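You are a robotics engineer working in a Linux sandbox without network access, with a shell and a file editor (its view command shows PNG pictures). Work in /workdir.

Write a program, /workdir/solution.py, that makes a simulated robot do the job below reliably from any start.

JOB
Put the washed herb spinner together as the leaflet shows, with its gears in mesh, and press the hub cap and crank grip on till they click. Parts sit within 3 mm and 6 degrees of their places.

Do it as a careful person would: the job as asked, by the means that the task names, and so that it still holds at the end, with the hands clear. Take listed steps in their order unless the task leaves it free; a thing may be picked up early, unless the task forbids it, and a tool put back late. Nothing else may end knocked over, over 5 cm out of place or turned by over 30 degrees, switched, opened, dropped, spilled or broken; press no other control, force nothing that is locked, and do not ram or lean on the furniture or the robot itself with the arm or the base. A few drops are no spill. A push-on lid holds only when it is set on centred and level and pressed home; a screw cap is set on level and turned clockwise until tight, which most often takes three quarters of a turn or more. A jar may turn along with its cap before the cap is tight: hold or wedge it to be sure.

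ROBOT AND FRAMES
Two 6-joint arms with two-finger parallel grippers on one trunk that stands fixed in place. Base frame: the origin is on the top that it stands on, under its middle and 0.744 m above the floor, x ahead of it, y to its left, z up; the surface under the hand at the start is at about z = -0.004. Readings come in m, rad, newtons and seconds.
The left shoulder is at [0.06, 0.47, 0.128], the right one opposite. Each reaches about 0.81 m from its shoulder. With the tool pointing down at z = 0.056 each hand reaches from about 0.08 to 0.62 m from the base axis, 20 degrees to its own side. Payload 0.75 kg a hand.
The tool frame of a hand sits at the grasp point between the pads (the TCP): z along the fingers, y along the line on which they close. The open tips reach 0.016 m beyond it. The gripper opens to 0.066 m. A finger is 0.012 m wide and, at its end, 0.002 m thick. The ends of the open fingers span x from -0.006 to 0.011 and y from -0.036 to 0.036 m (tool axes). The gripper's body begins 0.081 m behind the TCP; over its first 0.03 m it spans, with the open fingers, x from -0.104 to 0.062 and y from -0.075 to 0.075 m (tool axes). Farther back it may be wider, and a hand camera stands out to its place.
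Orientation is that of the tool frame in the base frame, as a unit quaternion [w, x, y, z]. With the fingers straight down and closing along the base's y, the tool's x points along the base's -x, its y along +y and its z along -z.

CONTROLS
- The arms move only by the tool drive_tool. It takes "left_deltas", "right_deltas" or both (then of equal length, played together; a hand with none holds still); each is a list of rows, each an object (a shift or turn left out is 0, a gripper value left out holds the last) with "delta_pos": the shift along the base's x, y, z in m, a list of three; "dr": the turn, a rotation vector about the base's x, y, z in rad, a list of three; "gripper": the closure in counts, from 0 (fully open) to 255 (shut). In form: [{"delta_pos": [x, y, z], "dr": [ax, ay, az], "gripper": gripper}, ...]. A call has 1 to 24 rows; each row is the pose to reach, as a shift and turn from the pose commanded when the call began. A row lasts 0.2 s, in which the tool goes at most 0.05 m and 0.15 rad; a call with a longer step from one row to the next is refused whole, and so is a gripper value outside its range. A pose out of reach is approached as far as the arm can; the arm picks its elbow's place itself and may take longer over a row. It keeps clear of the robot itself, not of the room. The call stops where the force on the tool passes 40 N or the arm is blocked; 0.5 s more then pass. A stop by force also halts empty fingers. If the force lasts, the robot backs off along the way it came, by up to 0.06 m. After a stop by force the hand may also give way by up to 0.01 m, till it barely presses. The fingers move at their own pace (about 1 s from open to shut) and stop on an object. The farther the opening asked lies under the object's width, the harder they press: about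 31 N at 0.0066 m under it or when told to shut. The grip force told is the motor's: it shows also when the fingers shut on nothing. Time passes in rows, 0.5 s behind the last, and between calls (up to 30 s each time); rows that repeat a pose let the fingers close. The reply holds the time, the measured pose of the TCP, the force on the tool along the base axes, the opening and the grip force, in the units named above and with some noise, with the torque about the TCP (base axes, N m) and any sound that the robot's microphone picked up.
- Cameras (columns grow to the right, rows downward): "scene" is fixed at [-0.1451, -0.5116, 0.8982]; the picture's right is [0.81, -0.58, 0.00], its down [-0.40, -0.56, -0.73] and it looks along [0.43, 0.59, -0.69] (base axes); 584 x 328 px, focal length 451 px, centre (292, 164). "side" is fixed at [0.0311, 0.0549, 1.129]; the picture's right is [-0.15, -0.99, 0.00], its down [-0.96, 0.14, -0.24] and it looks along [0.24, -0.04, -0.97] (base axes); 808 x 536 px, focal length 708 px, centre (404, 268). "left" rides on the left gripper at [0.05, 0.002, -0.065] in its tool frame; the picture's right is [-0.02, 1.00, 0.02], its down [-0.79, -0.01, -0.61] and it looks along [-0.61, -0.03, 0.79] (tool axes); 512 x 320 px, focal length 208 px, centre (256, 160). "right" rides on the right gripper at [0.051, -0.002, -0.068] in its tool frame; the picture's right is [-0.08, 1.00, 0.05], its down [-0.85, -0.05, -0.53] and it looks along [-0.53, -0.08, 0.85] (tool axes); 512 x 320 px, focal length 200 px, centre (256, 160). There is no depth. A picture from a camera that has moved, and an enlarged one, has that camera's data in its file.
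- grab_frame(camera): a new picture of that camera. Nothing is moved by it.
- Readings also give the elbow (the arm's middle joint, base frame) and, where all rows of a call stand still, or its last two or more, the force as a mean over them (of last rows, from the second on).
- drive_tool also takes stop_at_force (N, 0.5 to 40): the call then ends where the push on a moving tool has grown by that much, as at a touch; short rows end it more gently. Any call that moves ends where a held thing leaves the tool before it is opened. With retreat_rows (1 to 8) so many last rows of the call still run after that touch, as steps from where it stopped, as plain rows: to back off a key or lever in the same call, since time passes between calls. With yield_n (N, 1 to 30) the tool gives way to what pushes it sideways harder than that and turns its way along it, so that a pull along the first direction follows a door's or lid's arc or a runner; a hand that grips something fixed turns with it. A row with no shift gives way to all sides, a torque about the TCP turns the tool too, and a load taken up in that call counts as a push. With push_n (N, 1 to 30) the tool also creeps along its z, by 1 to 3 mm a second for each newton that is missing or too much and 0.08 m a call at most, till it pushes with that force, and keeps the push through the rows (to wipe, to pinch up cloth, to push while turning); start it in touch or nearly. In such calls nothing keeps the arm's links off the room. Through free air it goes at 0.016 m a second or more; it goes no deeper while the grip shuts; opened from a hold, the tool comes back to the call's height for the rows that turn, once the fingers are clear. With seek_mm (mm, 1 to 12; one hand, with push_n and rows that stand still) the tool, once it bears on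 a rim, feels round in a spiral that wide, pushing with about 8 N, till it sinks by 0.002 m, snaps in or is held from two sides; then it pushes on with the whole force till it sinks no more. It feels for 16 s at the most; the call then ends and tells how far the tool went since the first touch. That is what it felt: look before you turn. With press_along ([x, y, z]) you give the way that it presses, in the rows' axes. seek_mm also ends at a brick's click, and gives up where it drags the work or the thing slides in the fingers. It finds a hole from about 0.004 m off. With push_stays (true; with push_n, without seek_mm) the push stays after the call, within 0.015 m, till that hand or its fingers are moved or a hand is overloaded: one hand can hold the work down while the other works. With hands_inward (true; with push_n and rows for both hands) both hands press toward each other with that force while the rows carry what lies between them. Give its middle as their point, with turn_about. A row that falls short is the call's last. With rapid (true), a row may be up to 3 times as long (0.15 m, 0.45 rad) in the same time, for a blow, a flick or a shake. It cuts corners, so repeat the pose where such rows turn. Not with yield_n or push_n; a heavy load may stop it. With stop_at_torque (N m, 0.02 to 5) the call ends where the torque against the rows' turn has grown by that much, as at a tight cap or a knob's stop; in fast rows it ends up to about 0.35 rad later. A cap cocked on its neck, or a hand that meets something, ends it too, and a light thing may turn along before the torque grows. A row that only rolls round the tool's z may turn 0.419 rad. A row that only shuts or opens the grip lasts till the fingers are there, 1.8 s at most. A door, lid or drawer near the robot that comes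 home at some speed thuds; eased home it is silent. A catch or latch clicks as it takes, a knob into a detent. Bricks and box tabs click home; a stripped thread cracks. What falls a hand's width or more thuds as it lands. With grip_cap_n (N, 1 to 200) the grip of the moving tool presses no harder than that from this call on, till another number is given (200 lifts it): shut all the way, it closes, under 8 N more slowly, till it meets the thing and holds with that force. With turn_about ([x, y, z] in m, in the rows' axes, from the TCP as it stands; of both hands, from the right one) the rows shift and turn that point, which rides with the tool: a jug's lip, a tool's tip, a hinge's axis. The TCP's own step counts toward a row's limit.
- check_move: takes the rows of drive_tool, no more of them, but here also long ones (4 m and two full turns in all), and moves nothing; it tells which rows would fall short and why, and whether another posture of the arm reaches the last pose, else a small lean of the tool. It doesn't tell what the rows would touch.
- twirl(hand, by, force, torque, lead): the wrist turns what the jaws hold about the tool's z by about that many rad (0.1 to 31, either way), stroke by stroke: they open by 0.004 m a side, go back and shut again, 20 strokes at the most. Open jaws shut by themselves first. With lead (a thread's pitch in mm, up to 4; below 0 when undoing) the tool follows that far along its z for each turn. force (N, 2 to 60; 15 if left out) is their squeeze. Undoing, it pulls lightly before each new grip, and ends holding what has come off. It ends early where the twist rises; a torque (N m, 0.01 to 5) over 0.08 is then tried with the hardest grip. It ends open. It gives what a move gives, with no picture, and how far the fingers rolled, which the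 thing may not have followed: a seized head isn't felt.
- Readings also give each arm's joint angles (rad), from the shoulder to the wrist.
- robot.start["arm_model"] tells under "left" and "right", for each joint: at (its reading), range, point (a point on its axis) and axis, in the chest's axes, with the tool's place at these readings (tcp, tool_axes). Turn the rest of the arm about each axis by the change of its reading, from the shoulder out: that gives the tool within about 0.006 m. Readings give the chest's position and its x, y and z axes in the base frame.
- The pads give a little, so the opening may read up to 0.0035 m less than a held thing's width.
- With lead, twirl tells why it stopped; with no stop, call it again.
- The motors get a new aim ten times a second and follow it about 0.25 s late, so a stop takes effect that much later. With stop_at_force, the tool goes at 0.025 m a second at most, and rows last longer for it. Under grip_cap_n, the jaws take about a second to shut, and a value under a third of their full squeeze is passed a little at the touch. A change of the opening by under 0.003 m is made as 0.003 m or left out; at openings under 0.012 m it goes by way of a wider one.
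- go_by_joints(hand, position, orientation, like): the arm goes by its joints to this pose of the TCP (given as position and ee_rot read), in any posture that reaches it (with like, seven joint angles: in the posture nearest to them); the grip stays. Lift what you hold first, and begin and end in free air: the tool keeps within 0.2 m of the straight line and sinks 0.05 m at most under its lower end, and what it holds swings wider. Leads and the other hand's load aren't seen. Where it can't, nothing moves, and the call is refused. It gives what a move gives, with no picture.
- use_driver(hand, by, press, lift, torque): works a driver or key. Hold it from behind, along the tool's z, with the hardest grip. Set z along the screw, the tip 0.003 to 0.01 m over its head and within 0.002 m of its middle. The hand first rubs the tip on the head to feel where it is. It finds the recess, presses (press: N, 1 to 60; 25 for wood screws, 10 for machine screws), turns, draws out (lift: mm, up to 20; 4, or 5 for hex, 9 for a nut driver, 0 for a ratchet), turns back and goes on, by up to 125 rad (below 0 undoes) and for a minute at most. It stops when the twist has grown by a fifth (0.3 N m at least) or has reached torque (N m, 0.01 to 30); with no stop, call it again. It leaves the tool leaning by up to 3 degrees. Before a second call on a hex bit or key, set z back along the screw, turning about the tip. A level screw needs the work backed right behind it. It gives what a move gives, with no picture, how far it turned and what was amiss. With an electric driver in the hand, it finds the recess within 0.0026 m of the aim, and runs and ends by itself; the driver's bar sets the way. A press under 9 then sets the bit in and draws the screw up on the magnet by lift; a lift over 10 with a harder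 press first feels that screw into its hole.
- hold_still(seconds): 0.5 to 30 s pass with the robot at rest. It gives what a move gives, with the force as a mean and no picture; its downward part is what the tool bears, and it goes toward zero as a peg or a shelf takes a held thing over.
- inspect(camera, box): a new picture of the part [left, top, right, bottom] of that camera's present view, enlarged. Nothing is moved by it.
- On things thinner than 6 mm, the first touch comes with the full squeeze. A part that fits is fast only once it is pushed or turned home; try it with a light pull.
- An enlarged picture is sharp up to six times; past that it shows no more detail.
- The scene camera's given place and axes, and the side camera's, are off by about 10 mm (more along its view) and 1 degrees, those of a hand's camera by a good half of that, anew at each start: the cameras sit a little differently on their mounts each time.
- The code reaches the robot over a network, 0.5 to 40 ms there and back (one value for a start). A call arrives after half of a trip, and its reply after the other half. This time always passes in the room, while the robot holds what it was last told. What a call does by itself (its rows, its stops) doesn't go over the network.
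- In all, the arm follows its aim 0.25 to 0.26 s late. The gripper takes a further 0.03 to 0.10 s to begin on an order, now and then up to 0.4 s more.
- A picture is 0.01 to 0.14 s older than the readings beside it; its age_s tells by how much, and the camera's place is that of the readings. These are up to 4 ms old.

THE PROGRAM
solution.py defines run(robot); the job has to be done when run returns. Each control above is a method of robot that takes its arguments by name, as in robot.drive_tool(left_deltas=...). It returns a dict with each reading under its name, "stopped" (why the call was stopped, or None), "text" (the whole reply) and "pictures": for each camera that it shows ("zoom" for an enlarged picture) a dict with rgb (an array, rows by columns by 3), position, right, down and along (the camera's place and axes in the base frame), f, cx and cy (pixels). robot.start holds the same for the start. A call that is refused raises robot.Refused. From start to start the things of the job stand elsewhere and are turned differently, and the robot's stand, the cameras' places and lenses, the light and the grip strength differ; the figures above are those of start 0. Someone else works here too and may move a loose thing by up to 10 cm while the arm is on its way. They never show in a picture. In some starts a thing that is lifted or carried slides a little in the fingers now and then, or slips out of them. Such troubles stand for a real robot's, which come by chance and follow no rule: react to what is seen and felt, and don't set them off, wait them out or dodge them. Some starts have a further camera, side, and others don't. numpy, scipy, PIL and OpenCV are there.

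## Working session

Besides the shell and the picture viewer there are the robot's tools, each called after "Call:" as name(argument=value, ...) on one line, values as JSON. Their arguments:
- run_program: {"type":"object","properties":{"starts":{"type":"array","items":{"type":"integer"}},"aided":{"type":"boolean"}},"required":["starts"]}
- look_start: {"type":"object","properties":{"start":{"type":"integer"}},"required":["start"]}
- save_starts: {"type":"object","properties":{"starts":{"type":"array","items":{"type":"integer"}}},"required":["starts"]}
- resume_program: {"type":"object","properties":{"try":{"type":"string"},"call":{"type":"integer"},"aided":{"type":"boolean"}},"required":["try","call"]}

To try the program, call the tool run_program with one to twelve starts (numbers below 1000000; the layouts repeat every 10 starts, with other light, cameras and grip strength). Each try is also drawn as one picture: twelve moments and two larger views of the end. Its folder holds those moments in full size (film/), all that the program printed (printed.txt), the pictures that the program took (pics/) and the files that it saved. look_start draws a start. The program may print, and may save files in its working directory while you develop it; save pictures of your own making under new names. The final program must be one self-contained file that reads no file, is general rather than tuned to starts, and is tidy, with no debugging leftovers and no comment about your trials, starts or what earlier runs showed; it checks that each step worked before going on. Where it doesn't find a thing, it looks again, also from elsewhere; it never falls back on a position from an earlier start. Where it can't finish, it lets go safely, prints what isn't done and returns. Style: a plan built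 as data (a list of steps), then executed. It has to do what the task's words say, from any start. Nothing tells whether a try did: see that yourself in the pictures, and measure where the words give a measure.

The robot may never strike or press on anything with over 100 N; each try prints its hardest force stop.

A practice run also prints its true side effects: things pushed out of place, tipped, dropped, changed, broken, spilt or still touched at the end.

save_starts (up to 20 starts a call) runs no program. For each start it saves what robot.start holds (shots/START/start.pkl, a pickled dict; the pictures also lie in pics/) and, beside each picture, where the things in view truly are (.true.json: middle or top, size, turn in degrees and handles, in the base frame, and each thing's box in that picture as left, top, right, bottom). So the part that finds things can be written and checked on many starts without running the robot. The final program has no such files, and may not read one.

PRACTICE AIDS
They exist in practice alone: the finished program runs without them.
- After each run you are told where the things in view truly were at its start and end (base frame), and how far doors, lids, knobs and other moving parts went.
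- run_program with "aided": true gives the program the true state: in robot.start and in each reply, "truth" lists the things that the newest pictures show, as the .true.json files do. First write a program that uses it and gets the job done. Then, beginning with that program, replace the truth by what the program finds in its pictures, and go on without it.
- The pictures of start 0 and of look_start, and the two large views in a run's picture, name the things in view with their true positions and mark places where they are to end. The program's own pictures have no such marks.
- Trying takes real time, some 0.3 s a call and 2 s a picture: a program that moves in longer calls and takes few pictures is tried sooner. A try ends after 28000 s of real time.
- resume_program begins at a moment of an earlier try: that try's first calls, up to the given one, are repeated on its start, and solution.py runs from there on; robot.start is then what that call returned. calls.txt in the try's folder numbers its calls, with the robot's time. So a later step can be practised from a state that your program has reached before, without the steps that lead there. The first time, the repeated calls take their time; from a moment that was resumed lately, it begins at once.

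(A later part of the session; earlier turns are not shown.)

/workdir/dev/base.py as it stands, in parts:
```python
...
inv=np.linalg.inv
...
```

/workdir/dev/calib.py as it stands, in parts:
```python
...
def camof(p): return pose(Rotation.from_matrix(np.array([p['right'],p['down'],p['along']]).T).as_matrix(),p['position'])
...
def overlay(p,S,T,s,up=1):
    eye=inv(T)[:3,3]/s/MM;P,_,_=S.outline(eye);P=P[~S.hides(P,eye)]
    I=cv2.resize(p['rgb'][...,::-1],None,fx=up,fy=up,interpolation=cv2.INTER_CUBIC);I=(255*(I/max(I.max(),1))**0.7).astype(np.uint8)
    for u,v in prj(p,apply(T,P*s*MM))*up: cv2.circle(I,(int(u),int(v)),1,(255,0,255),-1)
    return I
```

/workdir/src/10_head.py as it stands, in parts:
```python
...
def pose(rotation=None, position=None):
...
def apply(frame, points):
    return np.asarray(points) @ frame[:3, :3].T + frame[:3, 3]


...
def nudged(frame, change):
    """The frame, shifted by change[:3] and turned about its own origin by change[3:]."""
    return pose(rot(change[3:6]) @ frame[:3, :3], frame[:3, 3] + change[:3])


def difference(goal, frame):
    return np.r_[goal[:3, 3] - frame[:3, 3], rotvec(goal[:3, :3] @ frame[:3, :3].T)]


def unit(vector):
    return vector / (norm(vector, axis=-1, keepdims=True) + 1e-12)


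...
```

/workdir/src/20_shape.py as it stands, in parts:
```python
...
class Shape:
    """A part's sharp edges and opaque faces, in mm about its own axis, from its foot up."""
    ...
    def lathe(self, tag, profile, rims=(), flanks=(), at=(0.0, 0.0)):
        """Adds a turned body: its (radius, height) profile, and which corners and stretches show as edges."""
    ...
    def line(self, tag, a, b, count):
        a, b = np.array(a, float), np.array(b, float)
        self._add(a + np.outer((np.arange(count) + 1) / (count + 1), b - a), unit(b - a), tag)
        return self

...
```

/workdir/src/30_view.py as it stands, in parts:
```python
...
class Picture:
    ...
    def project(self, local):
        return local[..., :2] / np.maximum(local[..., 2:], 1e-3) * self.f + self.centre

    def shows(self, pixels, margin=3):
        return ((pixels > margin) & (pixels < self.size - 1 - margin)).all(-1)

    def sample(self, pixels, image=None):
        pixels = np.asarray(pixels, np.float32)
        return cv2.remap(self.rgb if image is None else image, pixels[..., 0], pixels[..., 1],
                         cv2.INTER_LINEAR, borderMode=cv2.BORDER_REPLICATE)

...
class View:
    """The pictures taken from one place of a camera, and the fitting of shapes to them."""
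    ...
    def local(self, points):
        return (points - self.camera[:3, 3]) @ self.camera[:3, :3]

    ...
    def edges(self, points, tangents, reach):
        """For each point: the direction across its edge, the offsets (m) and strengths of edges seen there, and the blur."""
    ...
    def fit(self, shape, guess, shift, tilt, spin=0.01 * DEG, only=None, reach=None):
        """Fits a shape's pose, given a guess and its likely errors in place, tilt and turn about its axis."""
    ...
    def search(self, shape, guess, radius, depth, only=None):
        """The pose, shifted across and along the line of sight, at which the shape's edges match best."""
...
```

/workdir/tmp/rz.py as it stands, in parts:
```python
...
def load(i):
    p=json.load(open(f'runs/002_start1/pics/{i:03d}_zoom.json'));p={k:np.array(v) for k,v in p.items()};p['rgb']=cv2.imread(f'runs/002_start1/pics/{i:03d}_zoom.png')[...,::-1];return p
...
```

```bash
cd /workdir && cat dev/base.py dev/calib.py dev/e5.py
```

```text
import numpy as np, time, pickle
from scipy.spatial.transform import Rotation as Rot
J=[0,1,3,4,5,6]
def Rq(q): return Rot.from_quat([q[1],q[2],q[3],q[0]]).as_matrix()
def rv(v): return Rot.from_rotvec(v).as_matrix()
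def lg(R): return Rot.from_matrix(R).as_rotvec()
def pose(R=None,p=None):
    T=np.eye(4)
    if R is not None:T[:3,:3]=R
    if p is not None:T[:3,3]=p
    return T
inv=np.linalg.inv
class Kin:
    def __init__(s,start,h):
        m=start['arm_model'][h]; c=np.array(start['chest position'])
        s.q0=np.array(m['at'])[J]; s.p=np.array(m['point'])[J]+c; s.a=np.array(m['axis'])[J]; s.a/=np.linalg.norm(s.a,axis=1)[:,None]
        s.rng=np.array(m['range'])[J]
        s.T0=pose(Rot.from_matrix(np.array(m['tool_axes']).T).as_matrix(),np.array(m['tcp'])+c)
    def fk(s,q,jac=False):
        T=np.eye(4);A=[];P=[]
        for i in range(6):
            A.append(T[:3,:3]@s.a[i]);P.append(T[:3,:3]@s.p[i]+T[:3,3])
            R=rv(s.a[i]*(q[i]-s.q0[i])); T=T@pose(R,s.p[i]-R@s.p[i])
        T=T@s.T0
        if jac:
            A=np.array(A);P=np.array(P)
            return T,np.vstack([np.cross(A,T[:3,3]-P).T,A.T])
        return T
    def ik(s,G,q):
        q=q.copy()
        for i in range(60):
            T,Jm=s.fk(q,True); e=np.r_[G[:3,3]-T[:3,3],lg(G[:3,:3]@T[:3,:3].T)]
            if np.abs(e).max()<1e-7:break
            d=np.linalg.solve(Jm.T@Jm+1e-6*np.eye(6),Jm.T@e); q+=d*min(1,0.3/np.abs(d).max())
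        return q
def down(yaw=0,tilt=0): return rv([0,0,yaw])@rv([0,-tilt,0])@np.diag([-1.,1,-1])
class Arm:
    def __init__(s,robot,h):
        s.r=robot;s.h=h;s.k=Kin(robot.start,h);s.take(robot.start);s.cmd=s.T.copy()
    def take(s,r):
        s.last=r;h=s.h;s.T=pose(Rq(r[h+'_ee_rot']),r[h+'_position']);s.q=np.array(r[h+'_joint angles'])[J];s.F=np.array(r[h+'_wrist_force']);s.M=np.array(r[h+'_wrist_torque']);s.w=r[h+'_grip_width']
    def drive(s,Ts,grip=None,**k):
        for i in range(0,len(Ts),24):
            rows=[{'delta_pos':(T[:3,3]-s.cmd[:3,3]).tolist(),'dr':lg(T[:3,:3]@s.cmd[:3,:3].T).tolist()} for T in Ts[i:i+24]]
            if grip is not None: rows[0]['gripper']=grip
            r=s.r.drive_tool(**{s.h+'_deltas':rows},**k);s.take(r);s.cmd=Ts[i:i+24][-1].copy()
            if r['stopped']: print('STOP',r['stopped']);break
        return r
    def go(s,G,step=0.035,hold=0,**k):
        d=G[:3,3]-s.cmd[:3,3];w=lg(G[:3,:3]@s.cmd[:3,:3].T)
        n=int(max(np.linalg.norm(d)/step,np.linalg.norm(w)/0.13))+1
        Ts=[pose(rv(w*(i+1)/n)@s.cmd[:3,:3],s.cmd[:3,3]+d*(i+1)/n) for i in range(n)]
        return s.drive(Ts+Ts[-1:]*hold,**k)
import sys,pickle,json,glob
for f in ['10_head','20_shape']: exec(open(f'/workdir/src/{f}.py').read())
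np.set_printoptions(precision=2,suppress=True,linewidth=200)
class NS(dict): __getattr__=dict.__getitem__
def teeth(S,n,root,tip,wr,wt,z0,z1,ph=0):
    for k in range(n):
        R=rot_z(ph*DEG+k*2*np.pi/n)
        for sg in (-1,1):
            S.line('teeth',R@[root,sg*wr,z1],R@[tip,sg*wt,z1],2)
def hexa(S,r,z,n=4,z0=None):
    for k in range(6):
        S.line('hex',polar(r,(k+.5)*60*DEG,z),polar(r,(k+1.5)*60*DEG,z),n)
        if z0 is not None:S.line('hex',polar(r,(k+.5)*60*DEG,z),polar(r,(k+.5)*60*DEG,z0),8)
def bowl(p): return Shape().lathe('a',[(p.rb,p.zb),(p.R,p.H),(p.Ri,p.H),(p.rf,p.zf),(0,p.zf)],[1,2],[0]).lathe('b',[(p.rd,4),(p.rd,p.zd),(p.rp,p.zd),(p.rp,p.zp),(p.rt,p.zt),(0,p.zt)],[1,2,3,4],[2,3])
def basket(p): return Shape().lathe('a',[(p.rb,0),(p.R,p.H),(p.Ri,p.H),(p.rf,p.zf),(p.rh,p.zf),(p.rh,0)],[0,1,2,3,4],[0])
def plate(p):
    S=Shape().lathe('a',[(p.R,p.z0),(p.R,p.z1),(p.r1,p.z1),(p.r1,p.z2),(4.9,p.z2),(4.9,p.z3),(p.r3,p.z3),(p.r3,p.z4),(p.r4,p.H),(0,p.H)],[0,1,2,3,6,7,8],[2,6]);hexa(S,p.rx,p.z3,3,p.z2);return S
def lid(p):
    S=Shape().lathe('a',[(p.R,p.z0),(p.R,p.z1),(p.Ro,p.z1),(p.Ro,p.H),(p.Rc,p.H),(p.Ri,p.zc),(p.Ri,p.z1),(p.rh,p.z1),(p.rh,p.zh)],range(9))
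    for k in range(3): S.lathe('p',[(p.rp,p.z1),(p.rp,p.zp),(p.rt,p.zt),(0,p.zt)],[0,1,2],[0],polar(p.d,k*120*DEG))
    return S
def pinion(p):
    S=Shape().lathe('a',[(p.R,0),(p.R,p.H),(6.3,p.H),(6.3,0)],[1]).lathe('a',[(p.R,9),(p.R,p.H)],[],[0]);hexa(S,p.rx,p.H,6);return S
def idler(p): return Shape().lathe('a',[(p.R,0),(p.R,p.z1),(p.r1,p.z1),(p.r1,p.H),(p.rh,p.H),(p.rh,0)],[1,2,3,4],[2])
def wheel(p): return Shape().lathe('a',[(p.R,0),(p.R,p.z1),(p.Rc,p.z2),(p.rh,p.z2),(p.rh,20)],[0,1,2,3],[0]).lathe('p',[(p.rc,p.z2),(p.rc,p.zc),(p.rp,p.zc),(p.rp,p.zp),(p.rt,p.H),(0,p.H)],[0,1,2,3,4],[2],(p.d,0))
def cap(p): return Shape().lathe('a',[(p.R,0),(p.R,p.z1),(p.rt,p.H),(0,p.H)],[0,1,2],[0])
def grip(p): return Shape().lathe('a',[(p.rb,0),(p.R,p.z1),(p.rt,p.H),(0,p.H)],[0,1,2],[0])
P0=dict(bowl=NS(rb=65,zb=2,R=75,H=82,Ri=72,rf=62,zf=4,rd=26,zd=9,rp=5,zp=14,rt=1.5,zt=19),
basket=NS(rb=55,R=64,H=62,Ri=61,rf=52,zf=4,rh=5.4),
plate=NS(R=63.8,z0=6,z1=9,r1=6.8,z2=20.5,z3=38,r3=4,z4=54,r4=3,H=55,rx=5.77),
lid=NS(R=78.7,z0=4,z1=15,Ro=52.5,H=27,Rc=51,Ri=49.5,zc=25.5,rh=7.5,zh=12,rp=3,zp=26,rt=2.2,zt=27,d=27),
pinion=NS(R=9.75,H=18,rx=6.1),idler=NS(R=12.7,z1=9,r1=7,H=18,rh=3.35),
wheel=NS(R=48.3,z1=23,Rc=47.3,z2=24,rh=4.4,rc=6.5,zc=26,rp=5,zp=43,rt=4,H=44,d=35),
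cap=NS(R=11,z1=12,rt=9,H=14),grip=NS(rb=10.5,R=10.5,z1=25,rt=7.5,H=28))
KIND={'spinner bowl':'bowl','spinner basket':'basket','drive plate':'plate','spinner lid':'lid','pinion gear':'pinion','idler gear':'idler','crank wheel':'wheel','hub cap':'cap','crank grip':'grip'}
def camof(p): return pose(Rotation.from_matrix(np.array([p['right'],p['down'],p['along']]).T).as_matrix(),p['position'])
def prj(p,X): return X[...,:2]/X[...,2:]*p['f']+[p['cx'],p['cy']]
def overlay(p,S,T,s,up=1):
    eye=inv(T)[:3,3]/s/MM;P,_,_=S.outline(eye);P=P[~S.hides(P,eye)]
    I=cv2.resize(p['rgb'][...,::-1],None,fx=up,fy=up,interpolation=cv2.INTER_CUBIC);I=(255*(I/max(I.max(),1))**0.7).astype(np.uint8)
    for u,v in prj(p,apply(T,P*s*MM))*up: cv2.circle(I,(int(u),int(v)),1,(255,0,255),-1)
    return I
def run(robot):
    a=Arm(robot,'left'); log=[]; fl=[]; rng=np.random.default_rng(0)
    b=Arm(robot,'right'); b.go(pose(down(1.5),[0.2,-0.15,0.2]));b.go(pose(down(1.5),[0.14,-0.15,0.08]))
    a.go(pose(down(-0.4,0.3),[0.5,0.25,0.16]))
    for c in (a,b):
        for g in (0,90,170,225,255,0):
            c.drive([c.cmd],grip=g)
            fl.append(dict(h=c.h,w=c.w,T=c.T,pic=robot.grab_frame(camera=c.h)['pictures'][c.h],zoom=robot.inspect(camera=c.h,box=[146,90,386,240])['pictures']['zoom']))
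    pickle.dump(fl,open('fing.pkl','wb'))
    W=np.array([5.5,11,8,4,2,7])*1e-3
    P=[0.38,0.2,0.14];yaw=np.arctan2(P[1]-0.47,P[0]-0.06);u=np.array([np.cos(yaw),np.sin(yaw),0]);v=np.cross([0,0,1],u);z=np.array([0,0,1.])
    G=pose(down(yaw),P); a.go(G); q0=a.k.ik(G,a.q)
    sh=lambda d:pose(G[:3,:3],G[:3,3]+d)
    def rec(m): log.append(dict(m=m,G=a.cmd,q=a.q,T=a.T,F=np.array(a.last.get('left_mean force',a.F)),M=a.M,t=a.last['t'],pic=robot.grab_frame(camera='left')['pictures']['left']))
    dith=lambda:a.drive([a.k.fk(q0+W*x*[1,1,-1,-1][i%4]) for i,x in enumerate(np.repeat(np.linspace(1.6,0.6,11),2))]+[G])
    dith()
    for x in list(np.arange(0,2.6,0.25))+list(np.arange(2.25,-2.6,-0.25)):
        a.drive([sh(u*x*1e-3)]*8);rec('a')
    for n in range(8):
        a.drive([sh(z*0.02)]*2+[sh(z*0.02*x) for x in np.linspace(1,0,20)]);rec('b')
    for n in range(8):
        a.drive([sh(z*0.02)]*2+[sh(z*0.02*x) for x in np.linspace(1,0,6)]);rec('c')
    for x in np.arange(1,13): a.drive([sh(-z*x*1e-3)]);rec('d')
    dith()
    for x in list(np.arange(0,6,0.5))+list(np.arange(5,-6,-0.5)):
        a.drive([sh(v*x*1e-3)]);rec('e')
    pickle.dump((a.k.__dict__,log),open('log.pkl','wb'))
```

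View /workdir/tmp/a.png

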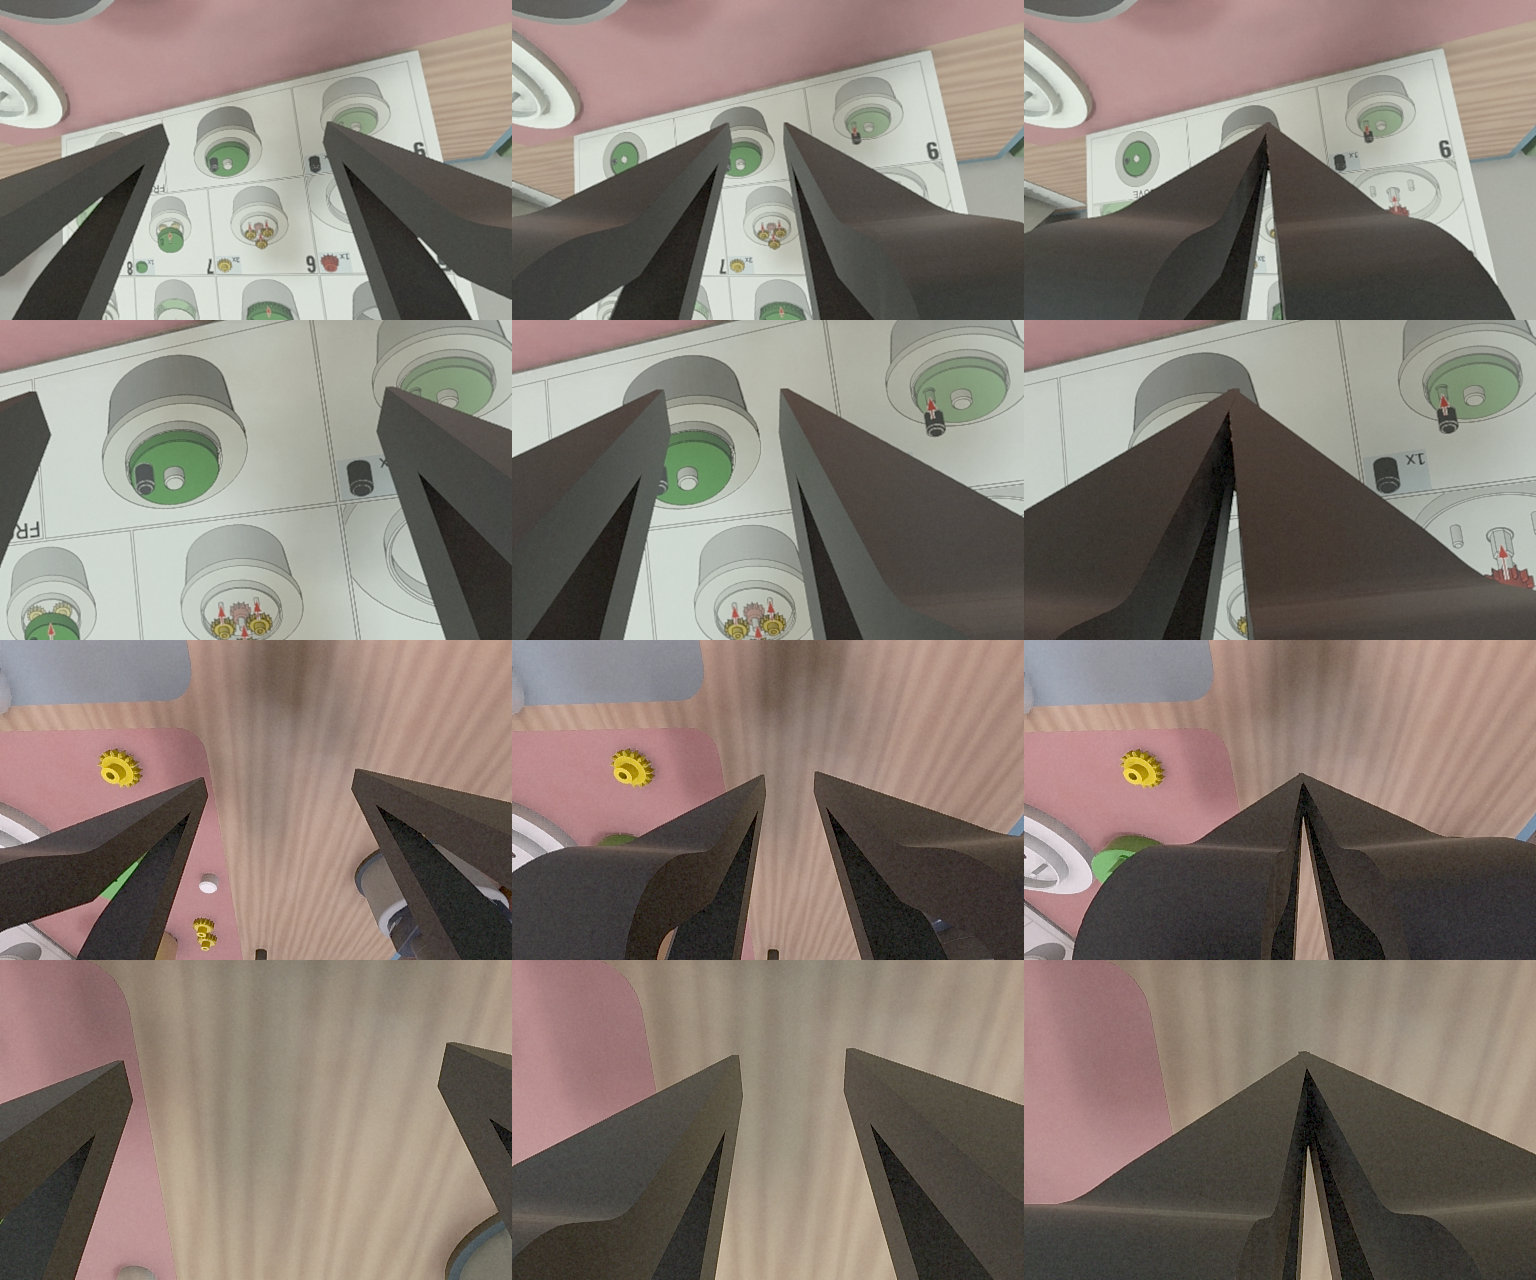

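```bash
cd /workdir && cat tmp/b.py tmp/mont.py tmp/c.py; ls pics start0/pics runs/007_start0/pics | head -80
```

```text
import pickle,numpy as np,cv2
fl=pickle.load(open('runs/008_start0/fing.pkl','rb'))
print([(l['h'],l['w']) for l in fl], {k:v for k,v in fl[0]['zoom'].items() if k in('f','cx','cy')})
g=lambda I:(255*(I/255.)**0.55).astype(np.uint8)
cv2.imwrite('tmp/a.png',g(np.vstack([np.hstack([fl[i][k]['rgb'] for i in ii]) for k,ii in (('pic',(0,2,4)),('zoom',(0,2,4)),('pic',(6,8,10)),('zoom',(6,8,10)))]))[...,::-1])
import sys
from PIL import Image
out=sys.argv[1]; cols=int(sys.argv[2]); fs=sys.argv[3:]
ims=[Image.open(f).convert('RGB') for f in fs]
w=max(i.size[0] for i in ims); h=max(i.size[1] for i in ims)
M=Image.new('RGB',(w*cols,h*((len(ims)+cols-1)//cols)))
for j,im in enumerate(ims): M.paste(im,((j%cols)*w,(j//cols)*h))
M.save(out)
exec(open('dev/calib.py').read().replace('k*60*DEG','(k+.5)*60*DEG').replace('(k+1)*60*DEG','(k+1.5)*60*DEG'));exec(open('src/30_view.py').read())
import time
log=pickle.load(open('runs/007_start0/log.pkl','rb'))
out=[];res=[]
for l in log:
    t=l['t'];n=KIND[t['name']];S=globals()[n](P0[n]);t0=time.time()
    P=Picture(l['pic']);v=View(P,P.camera,0.964)
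    if 'zoom' in l:v.pictures.append(Picture(l['zoom']))
    G=pose(rot_z(t['yaw']*DEG),[*t['centre'][:2],t['foot_top_z'][0]])
    if 'zoom' in l:
        v0=View(P,P.camera,0.964);g=v0.search(S,G,0.025,0.015);g=v.search(S,g,0.004,0.008);f=v.fit(S,g,0.008,4*DEG,2*DEG,reach=0.006 if t['size'][0]>0.05 else 0.002)
    else:
        g=v.search(S,G,0.03,0.01);g=v.search(S,g,0.004,0.01);f=v.fit(S,g,0.015,1*DEG,1*DEG,reach=0.002)
    res.append((l,n,f.pose,G))
    print(l['cam'],n,round(f.score,2),f.count,difference(f.pose,G)*[1e3,1e3,1e3,57.3,57.3,57.3],round(time.time()-t0,1))
pickle.dump(res,open('tmp/res.pkl','wb'))
pics:

runs/007_start0/pics:
000_left.json
000_left.png
000_right.json
000_right.png
000_scene.json
000_scene.png
000_side.json
000_side.png
003_side.json
003_side.png
004_zoom.json
004_zoom.png
005_zoom.json
005_zoom.png
006_zoom.json
006_zoom.png
007_zoom.json
007_zoom.png
008_zoom.json
008_zoom.png
009_zoom.json
009_zoom.png
010_zoom.json
010_zoom.png
011_zoom.json
011_zoom.png
012_zoom.json
012_zoom.png
013_zoom.json
013_zoom.png
014_zoom.json
014_zoom.png
015_scene.json
015_scene.png
016_zoom.json
016_zoom.png
017_zoom.json
017_zoom.png
018_zoom.json
018_zoom.png
019_zoom.json
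019_zoom.png
020_zoom.json
020_zoom.png
021_zoom.json
021_zoom.png
022_zoom.json
022_zoom.png
023_zoom.json
023_zoom.png
024_zoom.json
024_zoom.png
025_zoom.json
025_zoom.png
026_zoom.json
026_zoom.png
029_left.json
029_left.png
030_zoom.json
030_zoom.png
033_left.json
033_left.png
034_zoom.json
034_zoom.png
038_left.json
038_left.png
039_zoom.json
039_zoom.png
042_left.json
042_left.png
043_zoom.json
043_zoom.png
047_left.json
047_left.png
048_zoom.json
048_zoom.png
051_left.json
```

View /workdir/start0/pics/000_side.png

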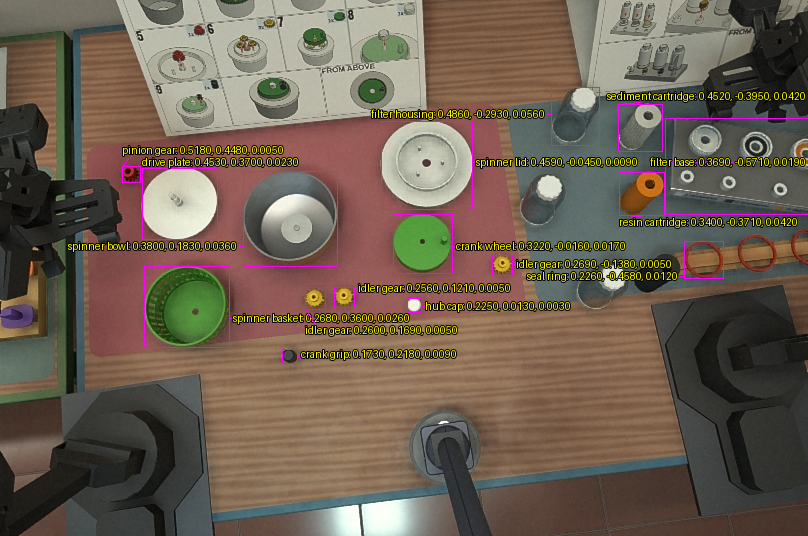

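```bash
cd /workdir && cat > tmp/f.py <<'EOF'
exec(open('dev/calib.py').read());exec(open('src/30_view.py').read())
from scipy.optimize import least_squares
fl=pickle.load(open('runs/008_start0/fing.pkl','rb'))
z=fl[0]['zoom'];C=inv(fl[0]['T'])@camof(z)
def tri(a,b,dw):
    ra=C[:3,:3]@np.r_[(np.array(a)-[z['cx'],z['cy']])/z['f'],1];rb=C[:3,:3]@np.r_[(np.array(b)-[z['cx'],z['cy']])/z['f'],1]
    t=np.linalg.lstsq(np.c_[ra,-rb],[0,dw,0],rcond=None)[0];return (C[:3,3]*1e3+ra*t[0])
print(C[:3,3]*1e3)
print('A-',tri((36,72),(151,70),-22.05),'A+',tri((386,67),(270,69),22.05))
print('B-',tri((50,113),(157,112),-22.05),'B+',tri((377,110),(268,111),22.05))
print('C+',tri((420,153),(285,154),22.05))
print('B2+',tri((447,318),(297,319),22.05))
print('A2+',tri((512,127),(372,128),22.05))
EOF
python tmp/f.py
```

```text
[ 48.75   2.21 -65.1 ]
A- [  9.58 -37.77  10.18] A+ [ 9.06 28.91 11.81]
B- [ -0.1  -37.96  10.78] B+ [-0.34 28.76 11.39]
C+ [ 3.36 30.67 -7.46]
B2+ [-11.44  31.68 -28.  ]
A2+ [ 7.74 44.41 -6.46]
```

```bash
cd /workdir && cat > tmp/f.py <<'EOF'
exec(open('dev/calib.py').read());exec(open('src/30_view.py').read())
from scipy.optimize import least_squares
fl=pickle.load(open('runs/008_start0/fing.pkl','rb'))
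# params: A(x,y,z) B(x,y,z) B2(x,y) at z=-24 ; Ao(y) ; A2(x,y) at z=-2
p0=np.array([5,0.3,16,-4.7,0.3,16,-15.6,3.2,1.5,3.5,15.9, -1,2.1,-3, -12.5,3.6, 1,3.6])
def lines(p):
    A=p[0:3];B=p[3:6];B2=np.r_[p[6:8],-24];Ao=np.r_[p[0],p[8],p[2]];A2=np.r_[p[9:11],-2]
    return [(A,B,10),(B,B2,24),(Ao,A2,16)]
def shape(p,w):
    S=Shape().lathe('n',[(0.001,500),(0.002,500)])
    for sg in(-1,1):
        for i,(a,b,n) in enumerate(lines(p)):
            f=lambda q:(q+[0,w/2,0])*[1,sg,1]
            S.line('l%d'%i,f(a),f(b),n)
    return S
obs=[]
for l in fl:
    if l['w']>0.015: obs.append((l['h']+'0',l['w']*1e3,inv(l['T'])@camof(l['pic']),[l['pic'],l['zoom']]))
for k in range(20):
    s=pickle.load(open(f'shots/{k}/start.pkl','rb'))
    for h in('left','right'):
        q=s[h+'_ee_rot'];T=pose(Rotation.from_quat([*q[1:],q[0]]).as_matrix(),s[h+'_position'])
        obs.append((h+str(k),s[h+'_grip_width']*1e3,inv(T)@camof(s['pictures'][h]),[s['pictures'][h]]))
keys=sorted(set(o[0] for o in obs));p=p0.copy();cams={};nom={}
for it in range(3):
    M=[]
    for key,w,C,pics in obs:
        nom.setdefault(key,C);C=nom[key]
        v=View(Picture(pics[0]),C,1);v.pictures+=[Picture(x) for x in pics[1:]];S=shape(p,w)
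        if it==0: g=v.search(S,np.eye(4),0.012,0.012);g=v.search(S,g,0.003,0.004)
        else: g=cams[key]
        f=v.fit(S,g,0.003,0.5*DEG,0.5*DEG,reach=0.0015);cams[key]=f.pose
        P=apply(f.pose,S.points*MM);keep=v.pictures[0].shows(v.pictures[0].project(v.local(P)))
        ac,of,st,bl=v.edges(P[keep],S.tangents[keep]@f.pose[:3,:3].T,0.001)
        sc=st*np.exp(-.5*(of/0.0005)**2);j=sc.argmax(1);o=of[np.arange(len(j)),j];ok=sc.max(1)>0.4
        M.append((key,w,np.flatnonzero(keep)[ok],ac[ok],((ac*P[keep]).sum(1)+o)[ok],bl[ok]/2,f.score))
    def res(x):
        r=[(x[:len(p)]-p0)/5];d=x[len(p):].reshape(-1,6);SS={}
        F={k:nudged(np.eye(4),d[i]*[MM,MM,MM,DEG,DEG,DEG]) for i,k in enumerate(keys)}
        for key,w,idx,ac,m,bl,_ in M:
            if w not in SS:SS[w]=shape(x,w).points
            r.append(((apply(F[key],SS[w][idx]*MM)*ac).sum(1)-m)/bl)
        for k in keys: r.append(difference(inv(F[k])@nom[k],nom[k])/np.r_[[3.5*MM]*3,[.4*DEG]*3])
        return np.concatenate(r)
    x=np.r_[p,np.concatenate([difference(cams[k],np.eye(4))/[MM,MM,MM,DEG,DEG,DEG] for k in keys])]
    s=least_squares(res,x,loss='soft_l1',max_nfev=12);p=s.x[:len(p)]
    for i,k in enumerate(keys):cams[k]=nudged(np.eye(4),s.x[len(p):].reshape(-1,6)[i]*[MM,MM,MM,DEG,DEG,DEG])
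    print(p[:11],np.std(s.fun),np.array([m[-1] for m in M]))
D=np.array([difference(inv(nom[k])@inv(cams[k])@nom[k],np.eye(4))/[MM,MM,MM,DEG,DEG,DEG] for k in keys]);print(D[:12],D.mean(0),D.std(0),np.abs(D).max(0))
N=np.array([difference(nom[k],nom['left0'])/[MM,MM,MM,DEG,DEG,DEG] for k in keys]);print(N.mean(0),N.std(0),N.min(0),N.max(0))
print(np.array([o[3][0]['f'] for o in obs]))
EOF
time python tmp/f.py
```

```text
[  3.26  -0.01  15.13  -3.5   -0.1   14.86 -17.2    3.86   6.39   0.55  21.74] 1.7382290368582165 [0.63 0.49 0.6  0.63 0.68 0.56 0.65 0.69 0.58 0.67 0.58 0.63 0.61 0.65 0.71 0.61 0.59 0.62 0.57 0.59 0.64 0.61 0.65 0.59 0.62 0.63 0.61 0.64 0.68 0.62 0.62 0.64 0.61 0.67 0.61 0.6  0.48 0.64 0.6
 0.62 0.74 0.75 0.7  0.6  0.62 0.66 0.65 0.63]
[  4.09  -0.05  15.38  -1.95  -0.09  15.32 -16.4    3.96   7.7   -2.4   30.46] 0.7665557291641619 [0.66 0.62 0.63 0.67 0.73 0.66 0.66 0.72 0.63 0.75 0.61 0.65 0.67 0.68 0.75 0.62 0.61 0.64 0.6  0.63 0.72 0.61 0.65 0.61 0.63 0.64 0.63 0.64 0.7  0.6  0.65 0.7  0.61 0.7  0.67 0.63 0.46 0.67 0.61
 0.64 0.8  0.8  0.76 0.6  0.65 0.73 0.66 0.64]
[  3.43  -0.03  14.93  -1.82  -0.09  14.81 -16.11   3.92   9.17  -5.11  35.88] 0.8301903230622771 [0.66 0.62 0.72 0.66 0.73 0.66 0.68 0.73 0.64 0.75 0.62 0.65 0.68 0.68 0.7  0.62 0.61 0.65 0.61 0.63 0.74 0.62 0.65 0.62 0.63 0.64 0.63 0.64 0.7  0.6  0.65 0.69 0.63 0.69 0.67 0.63 0.46 0.68 0.6
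 0.64 0.73 0.79 0.76 0.59 0.64 0.74 0.65 0.65]
[[  3.95  -1.48   4.35   0.03   0.4    0.41]
 [ -2.99   3.18  -9.86  -0.45   0.69  -0.42]
 [  5.55   1.9   -2.54   0.09   0.3    0.22]
 [  3.55   3.27   5.22  -0.13  -0.03   0.35]
 [  2.73   2.19 -12.63   1.8   -0.4    1.11]
 [  0.07   3.13  -1.84   0.31  -0.52   0.02]
 [ 13.46  15.66   5.91   7.93  -1.37  -1.8 ]
 [ -2.68  -2.21   5.34   0.27   0.29  -0.36]
 [  2.9    2.81  -6.02  -1.38   0.19  -0.02]
 [  1.15   4.48   2.27  -0.62  -0.42   0.46]
 [ -3.36  -1.04 -17.34  -0.56  -0.83   1.1 ]
 [ -0.31  -7.95   0.27   0.15  -0.05   0.16]] [ 0.07  0.47 -0.67  0.18 -0.08  0.03] [4.3  4.34 6.82 1.33 0.56 0.51] [13.46 15.66 17.34  7.93  2.05  1.8 ]
[ 0.06 -2.19 -0.78 -0.8   2.24 -1.55] [2.96 5.12 1.87 2.82 2.71 4.52] [ -7.03 -11.44  -3.67  -5.95  -2.26  -9.24] [5.82 7.9  2.85 4.29 7.11 6.41]
[207.8 207.8 207.8 207.8 199.7 199.7 199.7 199.7 207.8 199.7 227.9 200.1 238.7 220.7 250.5 231.5 200.9 229.6 212.3 225.1 241.3 215.1 202.  235.2 220.5 251.6 243.  220.7 230.5 210.9 215.3 215.3 213.9
 243.4 201.4 242.9 206.3 237.7 215.1 202.3 218.2 215.9 248.7 218.3 227.1 218.6 239.1 201.9]
real	0m36.081s
user	0m41.055s
sys	0m0.614s
```

```bash
cd /workdir && python - <<'EOF'
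import re
s=open('tmp/f.py').read()
s=s.replace("p0=np.array([5,0.3,16,-4.7,0.3,16,-15.6,3.2,1.5,3.5,15.9, -1,2.1,-3, -12.5,3.6, 1,3.6])","p0=np.array([0.0,16, -4.7,0.,-15.6,3.5, 5,1.5,3.5,15.9])")
s=s.replace("""    A=p[0:3];B=p[3:6];B2=np.r_[p[6:8],-24];Ao=np.r_[p[0],p[8],p[2]];A2=np.r_[p[9:11],-2]
    return [(A,B,10),(B,B2,24),(Ao,A2,16)]""","""    return [(np.r_[4.5,p[0:2]],np.r_[-4.5,p[0:2]],10),(np.r_[p[2:4],16],np.r_[p[4:6],-24],24),(np.r_[p[6:8],16],np.r_[p[8:10],-2],16)]""")
s=s.replace("    print(p[:11]","    print(f.scores,p[:11]").replace('range(3):\n    M','range(2):\n    M')
s+='''
out=[]
for key,w,C,pics in obs[0:1]+obs[2:3]+obs[4:5]+obs[10:16]:
    out.append(overlay(pics[-1],shape(p,w),inv(nom[key])@cams[key],1))
cv2.imwrite('tmp/a.png',np.vstack([np.hstack(out[i:i+3]) for i in (0,3,6)]))
'''
open('tmp/f.py','w').write(s)
EOF
python tmp/f.py | head -8
```

```text
{'l0': 0.9345206621104406, 'l2': 0.02089516027613157, 'l1': 0.7787908515499445} [ -0.08  12.4   -2.22  -0.51 -16.72   3.67   5.08   0.69   6.29   7.23] 2.4579191575623365 [0.43 0.39 0.58 0.47 0.62 0.42 0.64 0.64 0.52 0.62 0.45 0.56 0.56 0.42 0.57 0.48 0.53 0.53 0.5  0.51 0.62 0.56 0.6  0.52 0.57 0.57 0.54 0.58 0.47 0.48 0.54 0.58 0.59 0.62 0.55 0.5  0.46 0.46 0.52
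 0.55 0.39 0.75 0.64 0.57 0.54 0.62 0.56 0.57]
{'l0': 0.9315369466518565, 'l2': 0.18402174788312547, 'l1': 0.87372815400222} [ -0.08  14.91  -1.81  -0.13 -16.39   3.89   6.24   2.98   9.51   4.53] 1.372137007336814 [0.67 0.6  0.6  0.68 0.76 0.65 0.65 0.78 0.64 0.7  0.57 0.68 0.65 0.7  0.68 0.49 0.58 0.64 0.64 0.65 0.69 0.61 0.63 0.59 0.63 0.62 0.62 0.66 0.62 0.49 0.66 0.73 0.6  0.7  0.64 0.66 0.56 0.5  0.62
 0.63 0.44 0.76 0.74 0.62 0.65 0.7  0.63 0.66]
[[  3.66  -1.36   4.57  -0.01   0.59   0.33]
 [ -3.52   3.39  -9.46  -0.3    0.98  -0.53]
 [  2.49   3.51  -3.51   0.49   1.88  -0.9 ]
 [  3.04   3.3    5.46  -0.27   0.27   0.25]
```

View /workdir/tmp/a.png

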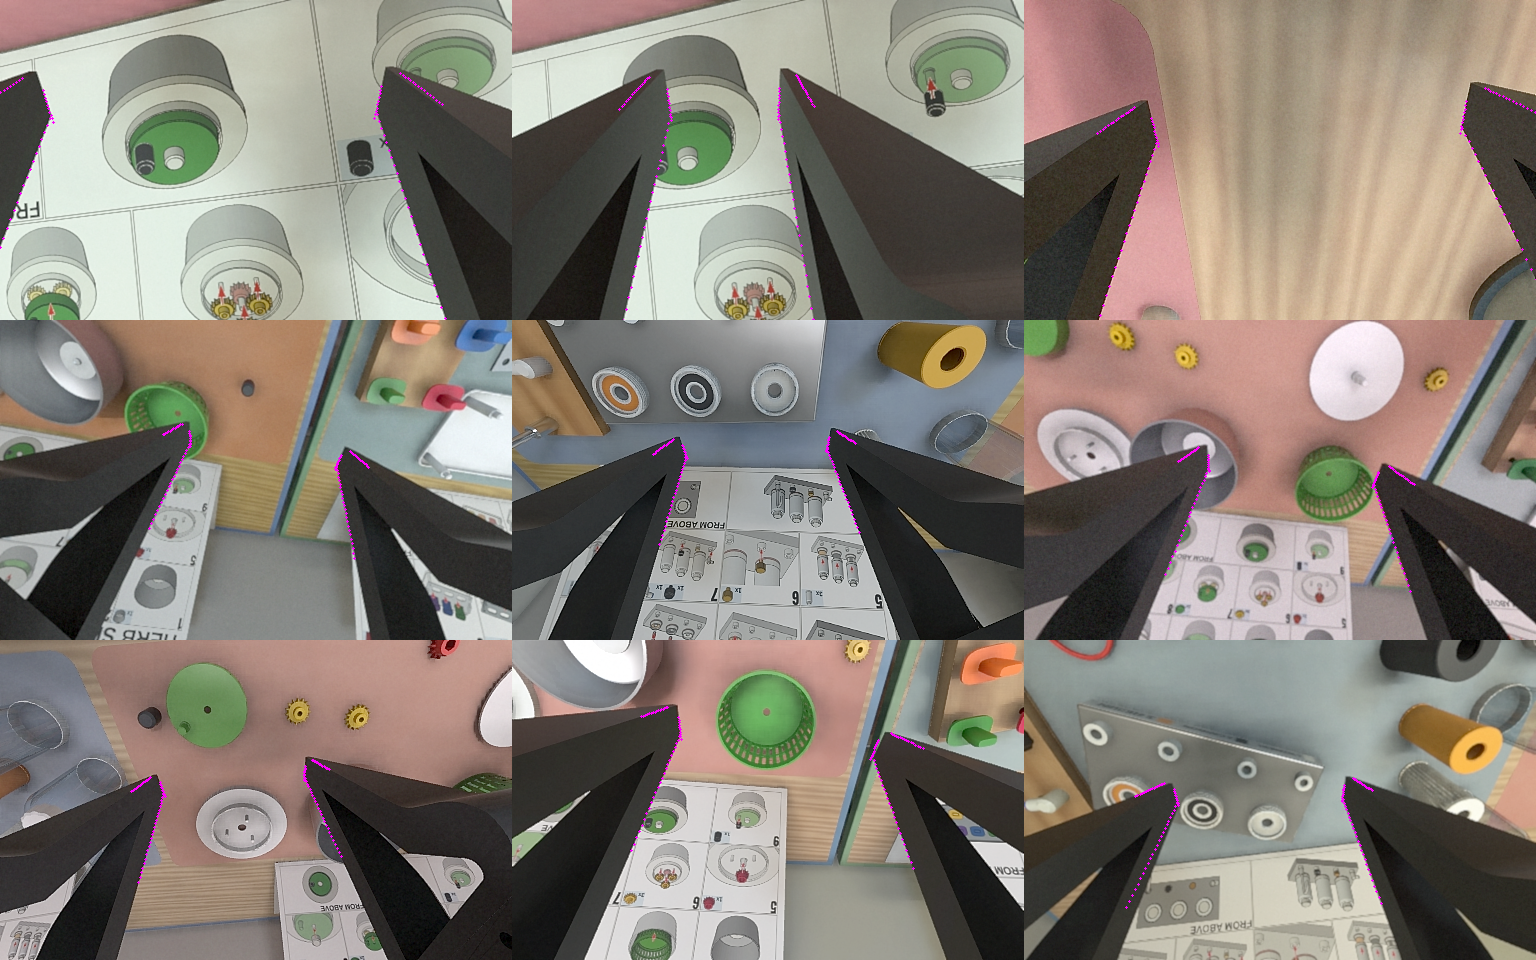

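```bash
cd /workdir && python - <<'EOF'
s=open('tmp/f.py').read()
s=s.replace("keys=sorted","""def dark_search(v,S):
    P=v.pictures[0];g=np.log(P.rgb.max(-1)+12)
    pts=S.points*MM;sg=np.sign(pts[:,1:2]);loc=v.local(pts);px=P.project(loc)
    n=unit(P.project(v.local(pts+S.tangents*1e-4))-px)[:,::-1]*(1,-1)
    inner=P.project(v.local(np.c_[0*sg,sg*(np.abs(pts[:,1]).min()+0.002),0*sg]));n*=np.sign(((inner-px)*n).sum(1))[:,None]
    a=np.arange(-16,16.1,1)*MM;sh=np.stack(np.meshgrid(a,a,a[::2]*1.3),-1).reshape(-1,3)
    q=P.project(loc+sh[:,None]);sc=np.tanh(2*(P.sample(q-2.5*n,g)-P.sample(q+2.5*n,g))).mean(1)
    return pose(None,v.camera[:3,:3]@sh[sc.argmax()])
z=fl[0]['zoom'];C=inv(fl[0]['T'])@camof(z);C[:3,3]+=np.array([-4.5,4.5,5])*MM
A=[];b=[]
for w,sg,u1,u2 in((66.1,1,(395,67),(512,127)),(22,1,(277,69),(512,197)),(22,-1,(144,70),(0,140)),(0,-1,(203,70),(0,181)),(0,1,(214,70),(470,260))):
    n=unit(np.cross(*[C[:3,:3]@np.r_[(np.array(a)-[z['cx'],z['cy']])/z['f'],1] for a in(u1,u2)]));A.append(n*[1,sg,1]);b.append(n@(C[:3,3]/MM-[0,sg*w/2,0]))
A=np.array(A);b=np.array(b)
p0[6:8]=np.linalg.lstsq(A[:,:2],b-A[:,2]*16,rcond=None)[0];p0[8:10]=np.linalg.lstsq(A[:,:2],b+A[:,2]*2,rcond=None)[0];print(p0)
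keys=sorted""")
s=s.replace("g=v.search(S,np.eye(4),0.012,0.012);g=v.search(S,g,0.003,0.004)","g=dark_search(v,S)").replace('range(2):\n    M','range(3):\n    M')
open('tmp/f.py','w').write(s)
EOF
python tmp/f.py | head -22
```

```text
[  0.    16.    -4.7    0.   -15.6    3.5    6.43  -1.3    7.83   9.57]
{'l1': 0.5043838194247184, 'l2': 0.428902972280066, 'l0': 0.9249806101933924} [ -0.09  13.52  -0.29  -0.36 -14.14   3.62   8.55  -0.57  11.65   9.03] 1.6985477675105047 [0.51 0.49 0.63 0.51 0.52 0.53 0.63 0.5  0.51 0.53 0.57 0.5  0.59 0.52 0.46 0.61 0.59 0.52 0.49 0.55 0.61 0.59 0.53 0.53 0.56 0.61 0.53 0.61 0.52 0.62 0.51 0.53 0.64 0.47 0.55 0.48 0.52 0.5  0.57
 0.54 0.5  0.51 0.5  0.54 0.63 0.55 0.52 0.56]
{'l1': 0.8857901374967669, 'l2': 0.87020663895739, 'l0': 0.7277161561624406} [ -0.01  14.53  -1.48  -0.26 -16.22   3.85   7.46   0.54  11.06   8.73] 1.1078758201473473 [0.81 0.8  0.79 0.8  0.79 0.81 0.83 0.79 0.81 0.82 0.8  0.83 0.8  0.81 0.68 0.82 0.82 0.83 0.78 0.81 0.8  0.78 0.84 0.77 0.81 0.81 0.82 0.85 0.81 0.78 0.76 0.82 0.67 0.77 0.77 0.79 0.77 0.81 0.79
 0.82 0.81 0.83 0.82 0.77 0.82 0.81 0.81 0.85]
{'l1': 0.9255089633516214, 'l2': 0.9114325327775968, 'l0': 0.8293347164231071} [ -0.03  14.91  -2.01  -0.23 -16.87   3.91   7.19   0.72  10.74   8.86] 0.8747146306929228 [0.87 0.85 0.83 0.86 0.86 0.89 0.89 0.88 0.85 0.89 0.85 0.9  0.86 0.89 0.71 0.86 0.87 0.89 0.83 0.87 0.84 0.83 0.89 0.83 0.88 0.88 0.88 0.89 0.87 0.82 0.83 0.89 0.69 0.87 0.8  0.86 0.85 0.9  0.86
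 0.89 0.87 0.9  0.9  0.8  0.9  0.88 0.88 0.9 ]
[[  3.8   -1.08   4.75  -0.15   0.51   0.35]
 [ -3.83   3.7   -9.3   -0.44   1.1   -0.54]
 [  5.89   2.75  -2.26   0.17   0.1    0.25]
 [  2.16   4.02   5.59  -0.     0.77   0.09]
 [ -1.67   2.95 -13.01   2.34   1.88   0.3 ]
 [ -2.57   3.85  -0.83   0.7    0.98  -0.37]
 [  9.25   4.49   1.36   0.12   0.44   0.47]
 [ -3.9   -1.74   5.98   0.1    0.96  -0.62]
 [  1.77   3.46  -5.07  -0.7    0.76  -0.28]
 [ -0.59   5.11   2.91  -0.54   0.52   0.2 ]
 [ -6.35  -1.01 -14.29   0.02   0.44  -0.2 ]
 [ -0.8   -7.23   0.75   0.28   0.21   0.09]] [-0.24  0.8  -0.28  0.12  0.06  0.04] [3.85 3.59 6.59 0.5  0.63 0.42] [ 9.25  7.84 16.07  2.34  1.88  1.06]
[ 0.06 -2.19 -0.78 -0.8   2.24 -1.55] [2.96 5.12 1.87 2.82 2.71 4.52] [ -7.03 -11.44  -3.67  -5.95  -2.26  -9.24] [5.82 7.9  2.85 4.29 7.11 6.41]
[207.8 207.8 207.8 207.8 199.7 199.7 199.7 199.7 207.8 199.7 227.9 200.1 238.7 220.7 250.5 231.5 200.9 229.6 212.3 225.1 241.3 215.1 202.  235.2 220.5 251.6 243.  220.7 230.5 210.9 215.3 215.3 213.9
 243.4 201.4 242.9 206.3 237.7 215.1 202.3 218.2 215.9 248.7 218.3 227.1 218.6 239.1 201.9]
```

```bash
cd /workdir && sed -i 's/^p0\[6:8\]=.*/p0=np.array([-0.03,14.91,-2.01,-0.23,-16.87,3.91,7.19,0.72,10.74,8.86])/; s/for it in range(3)/for it in range(4)/' tmp/f.py && python tmp/f.py | grep -v '^ 0\.' | cut -c1-230| head -17
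```

```text
{'l2': 0.9062586382750102, 'l1': 0.9283500397399079, 'l0': 0.8498397570491761} [ -0.04  15.39  -1.99  -0.18 -16.87   3.97   7.53   0.95  11.07   9.02] 0.8025927693610225 [0.89 0.88 0.86 0.88 0.89 0.91 0.91 0.89 0.86 0.9  0.86 0.91
{'l2': 0.9133379359343543, 'l1': 0.9262298103932273, 'l0': 0.8359281508526515} [ -0.03  15.19  -2.05  -0.21 -16.93   3.95   7.35   0.88  10.88   8.94] 0.8104909865132306 [0.89 0.88 0.86 0.88 0.9  0.9  0.91 0.9  0.87 0.91 0.86 0.91
{'l2': 0.9118950587107637, 'l1': 0.9246496377512526, 'l0': 0.8492772696074917} [ -0.03  15.05  -1.99  -0.22 -16.87   3.94   7.34   0.82  10.87   8.87] 0.7780190760291638 [0.89 0.89 0.87 0.88 0.9  0.91 0.91 0.9  0.87 0.91 0.86 0.91
{'l2': 0.9113934963785568, 'l1': 0.9248352984074574, 'l0': 0.8477243310342393} [ -0.03  14.99  -1.99  -0.23 -16.86   3.93   7.3    0.78  10.84   8.85] 0.7813021221606562 [0.89 0.89 0.87 0.89 0.9  0.91 0.91 0.9  0.87 0.9  0.86 0.91
[[  3.78  -1.14   4.8   -0.11   0.52   0.35]
 [ -3.83   3.65  -9.27  -0.39   1.11  -0.54]
 [  5.86   2.63  -2.18   0.18   0.11   0.26]
 [  2.16   3.93   5.63   0.02   0.77   0.09]
 [  0.62  -2.56  -9.89  -0.31   0.17  -0.61]
 [ -2.49   3.68  -0.75   0.69   0.94  -0.4 ]
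 [  9.31   4.45   1.42   0.19   0.41   0.45]
 [ -3.91  -1.78   6.02   0.15   0.98  -0.62]
 [  1.79   3.33  -5.    -0.69   0.74  -0.3 ]
 [ -0.59   5.05   2.95  -0.5    0.53   0.21]
 [ -6.32  -1.02 -14.27   0.07   0.43  -0.2 ]
 [ -0.8   -7.28   0.78   0.32   0.21   0.09]] [-0.25  0.64 -0.17  0.09  0.06 -0.01] [3.91 3.66 6.44 0.36 0.52 0.4 ] [ 9.31  7.83 16.11  0.71  1.11  0.94]
[ 0.06 -2.19 -0.78 -0.8   2.24 -1.55] [2.96 5.12 1.87 2.82 2.71 4.52] [ -7.03 -11.44  -3.67  -5.95  -2.26  -9.24] [5.82 7.9  2.85 4.29 7.11 6.41]
```

```bash
cd /workdir
python - <<'EOF'
import pickle,numpy as np,cv2
log=pickle.load(open('runs/007_start0/log.pkl','rb'))
z=[(i,l['t']['name'],l['t']['yaw']) for i,l in enumerate(log) if 'zoom' in l];print(z)
g=lambda I:(255*(I/255.)**0.6).astype(np.uint8)
sel=[i for i,n,y in z if 'gear' in n or 'lid' in n or 'plate' in n or 'basket' in n][:9]
ims=[log[i]['zoom']['rgb'] for i in sel];ims+=[ims[0]*0]*(-len(ims)%3)
cv2.imwrite('tmp/a.png',g(np.vstack([np.hstack(ims[i:i+3]) for i in range(0,len(ims),3)]))[...,::-1])
EOF
```

```text
[(22, 'pinion gear', -72.0), (23, 'pinion gear', -72.0), (24, 'drive plate', -97.0), (25, 'drive plate', -97.0), (26, 'spinner basket', -121.0), (27, 'spinner basket', -121.0), (28, 'crank grip', 78.0), (29, 'crank grip', 78.0), (30, 'spinner bowl', -63.0), (31, 'spinner bowl', -63.0), (32, 'idler gear', -111.0), (33, 'idler gear', -111.0), (34, 'idler gear', -63.0), (35, 'idler gear', -63.0), (36, 'hub cap', 87.0), (37, 'hub cap', 87.0), (38, 'idler gear', -94.0), (39, 'idler gear', -94.0), (40, 'spinner lid', -102.0), (41, 'spinner lid', -102.0), (42, 'crank wheel', -99.0), (43, 'crank wheel', -99.0)]
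```

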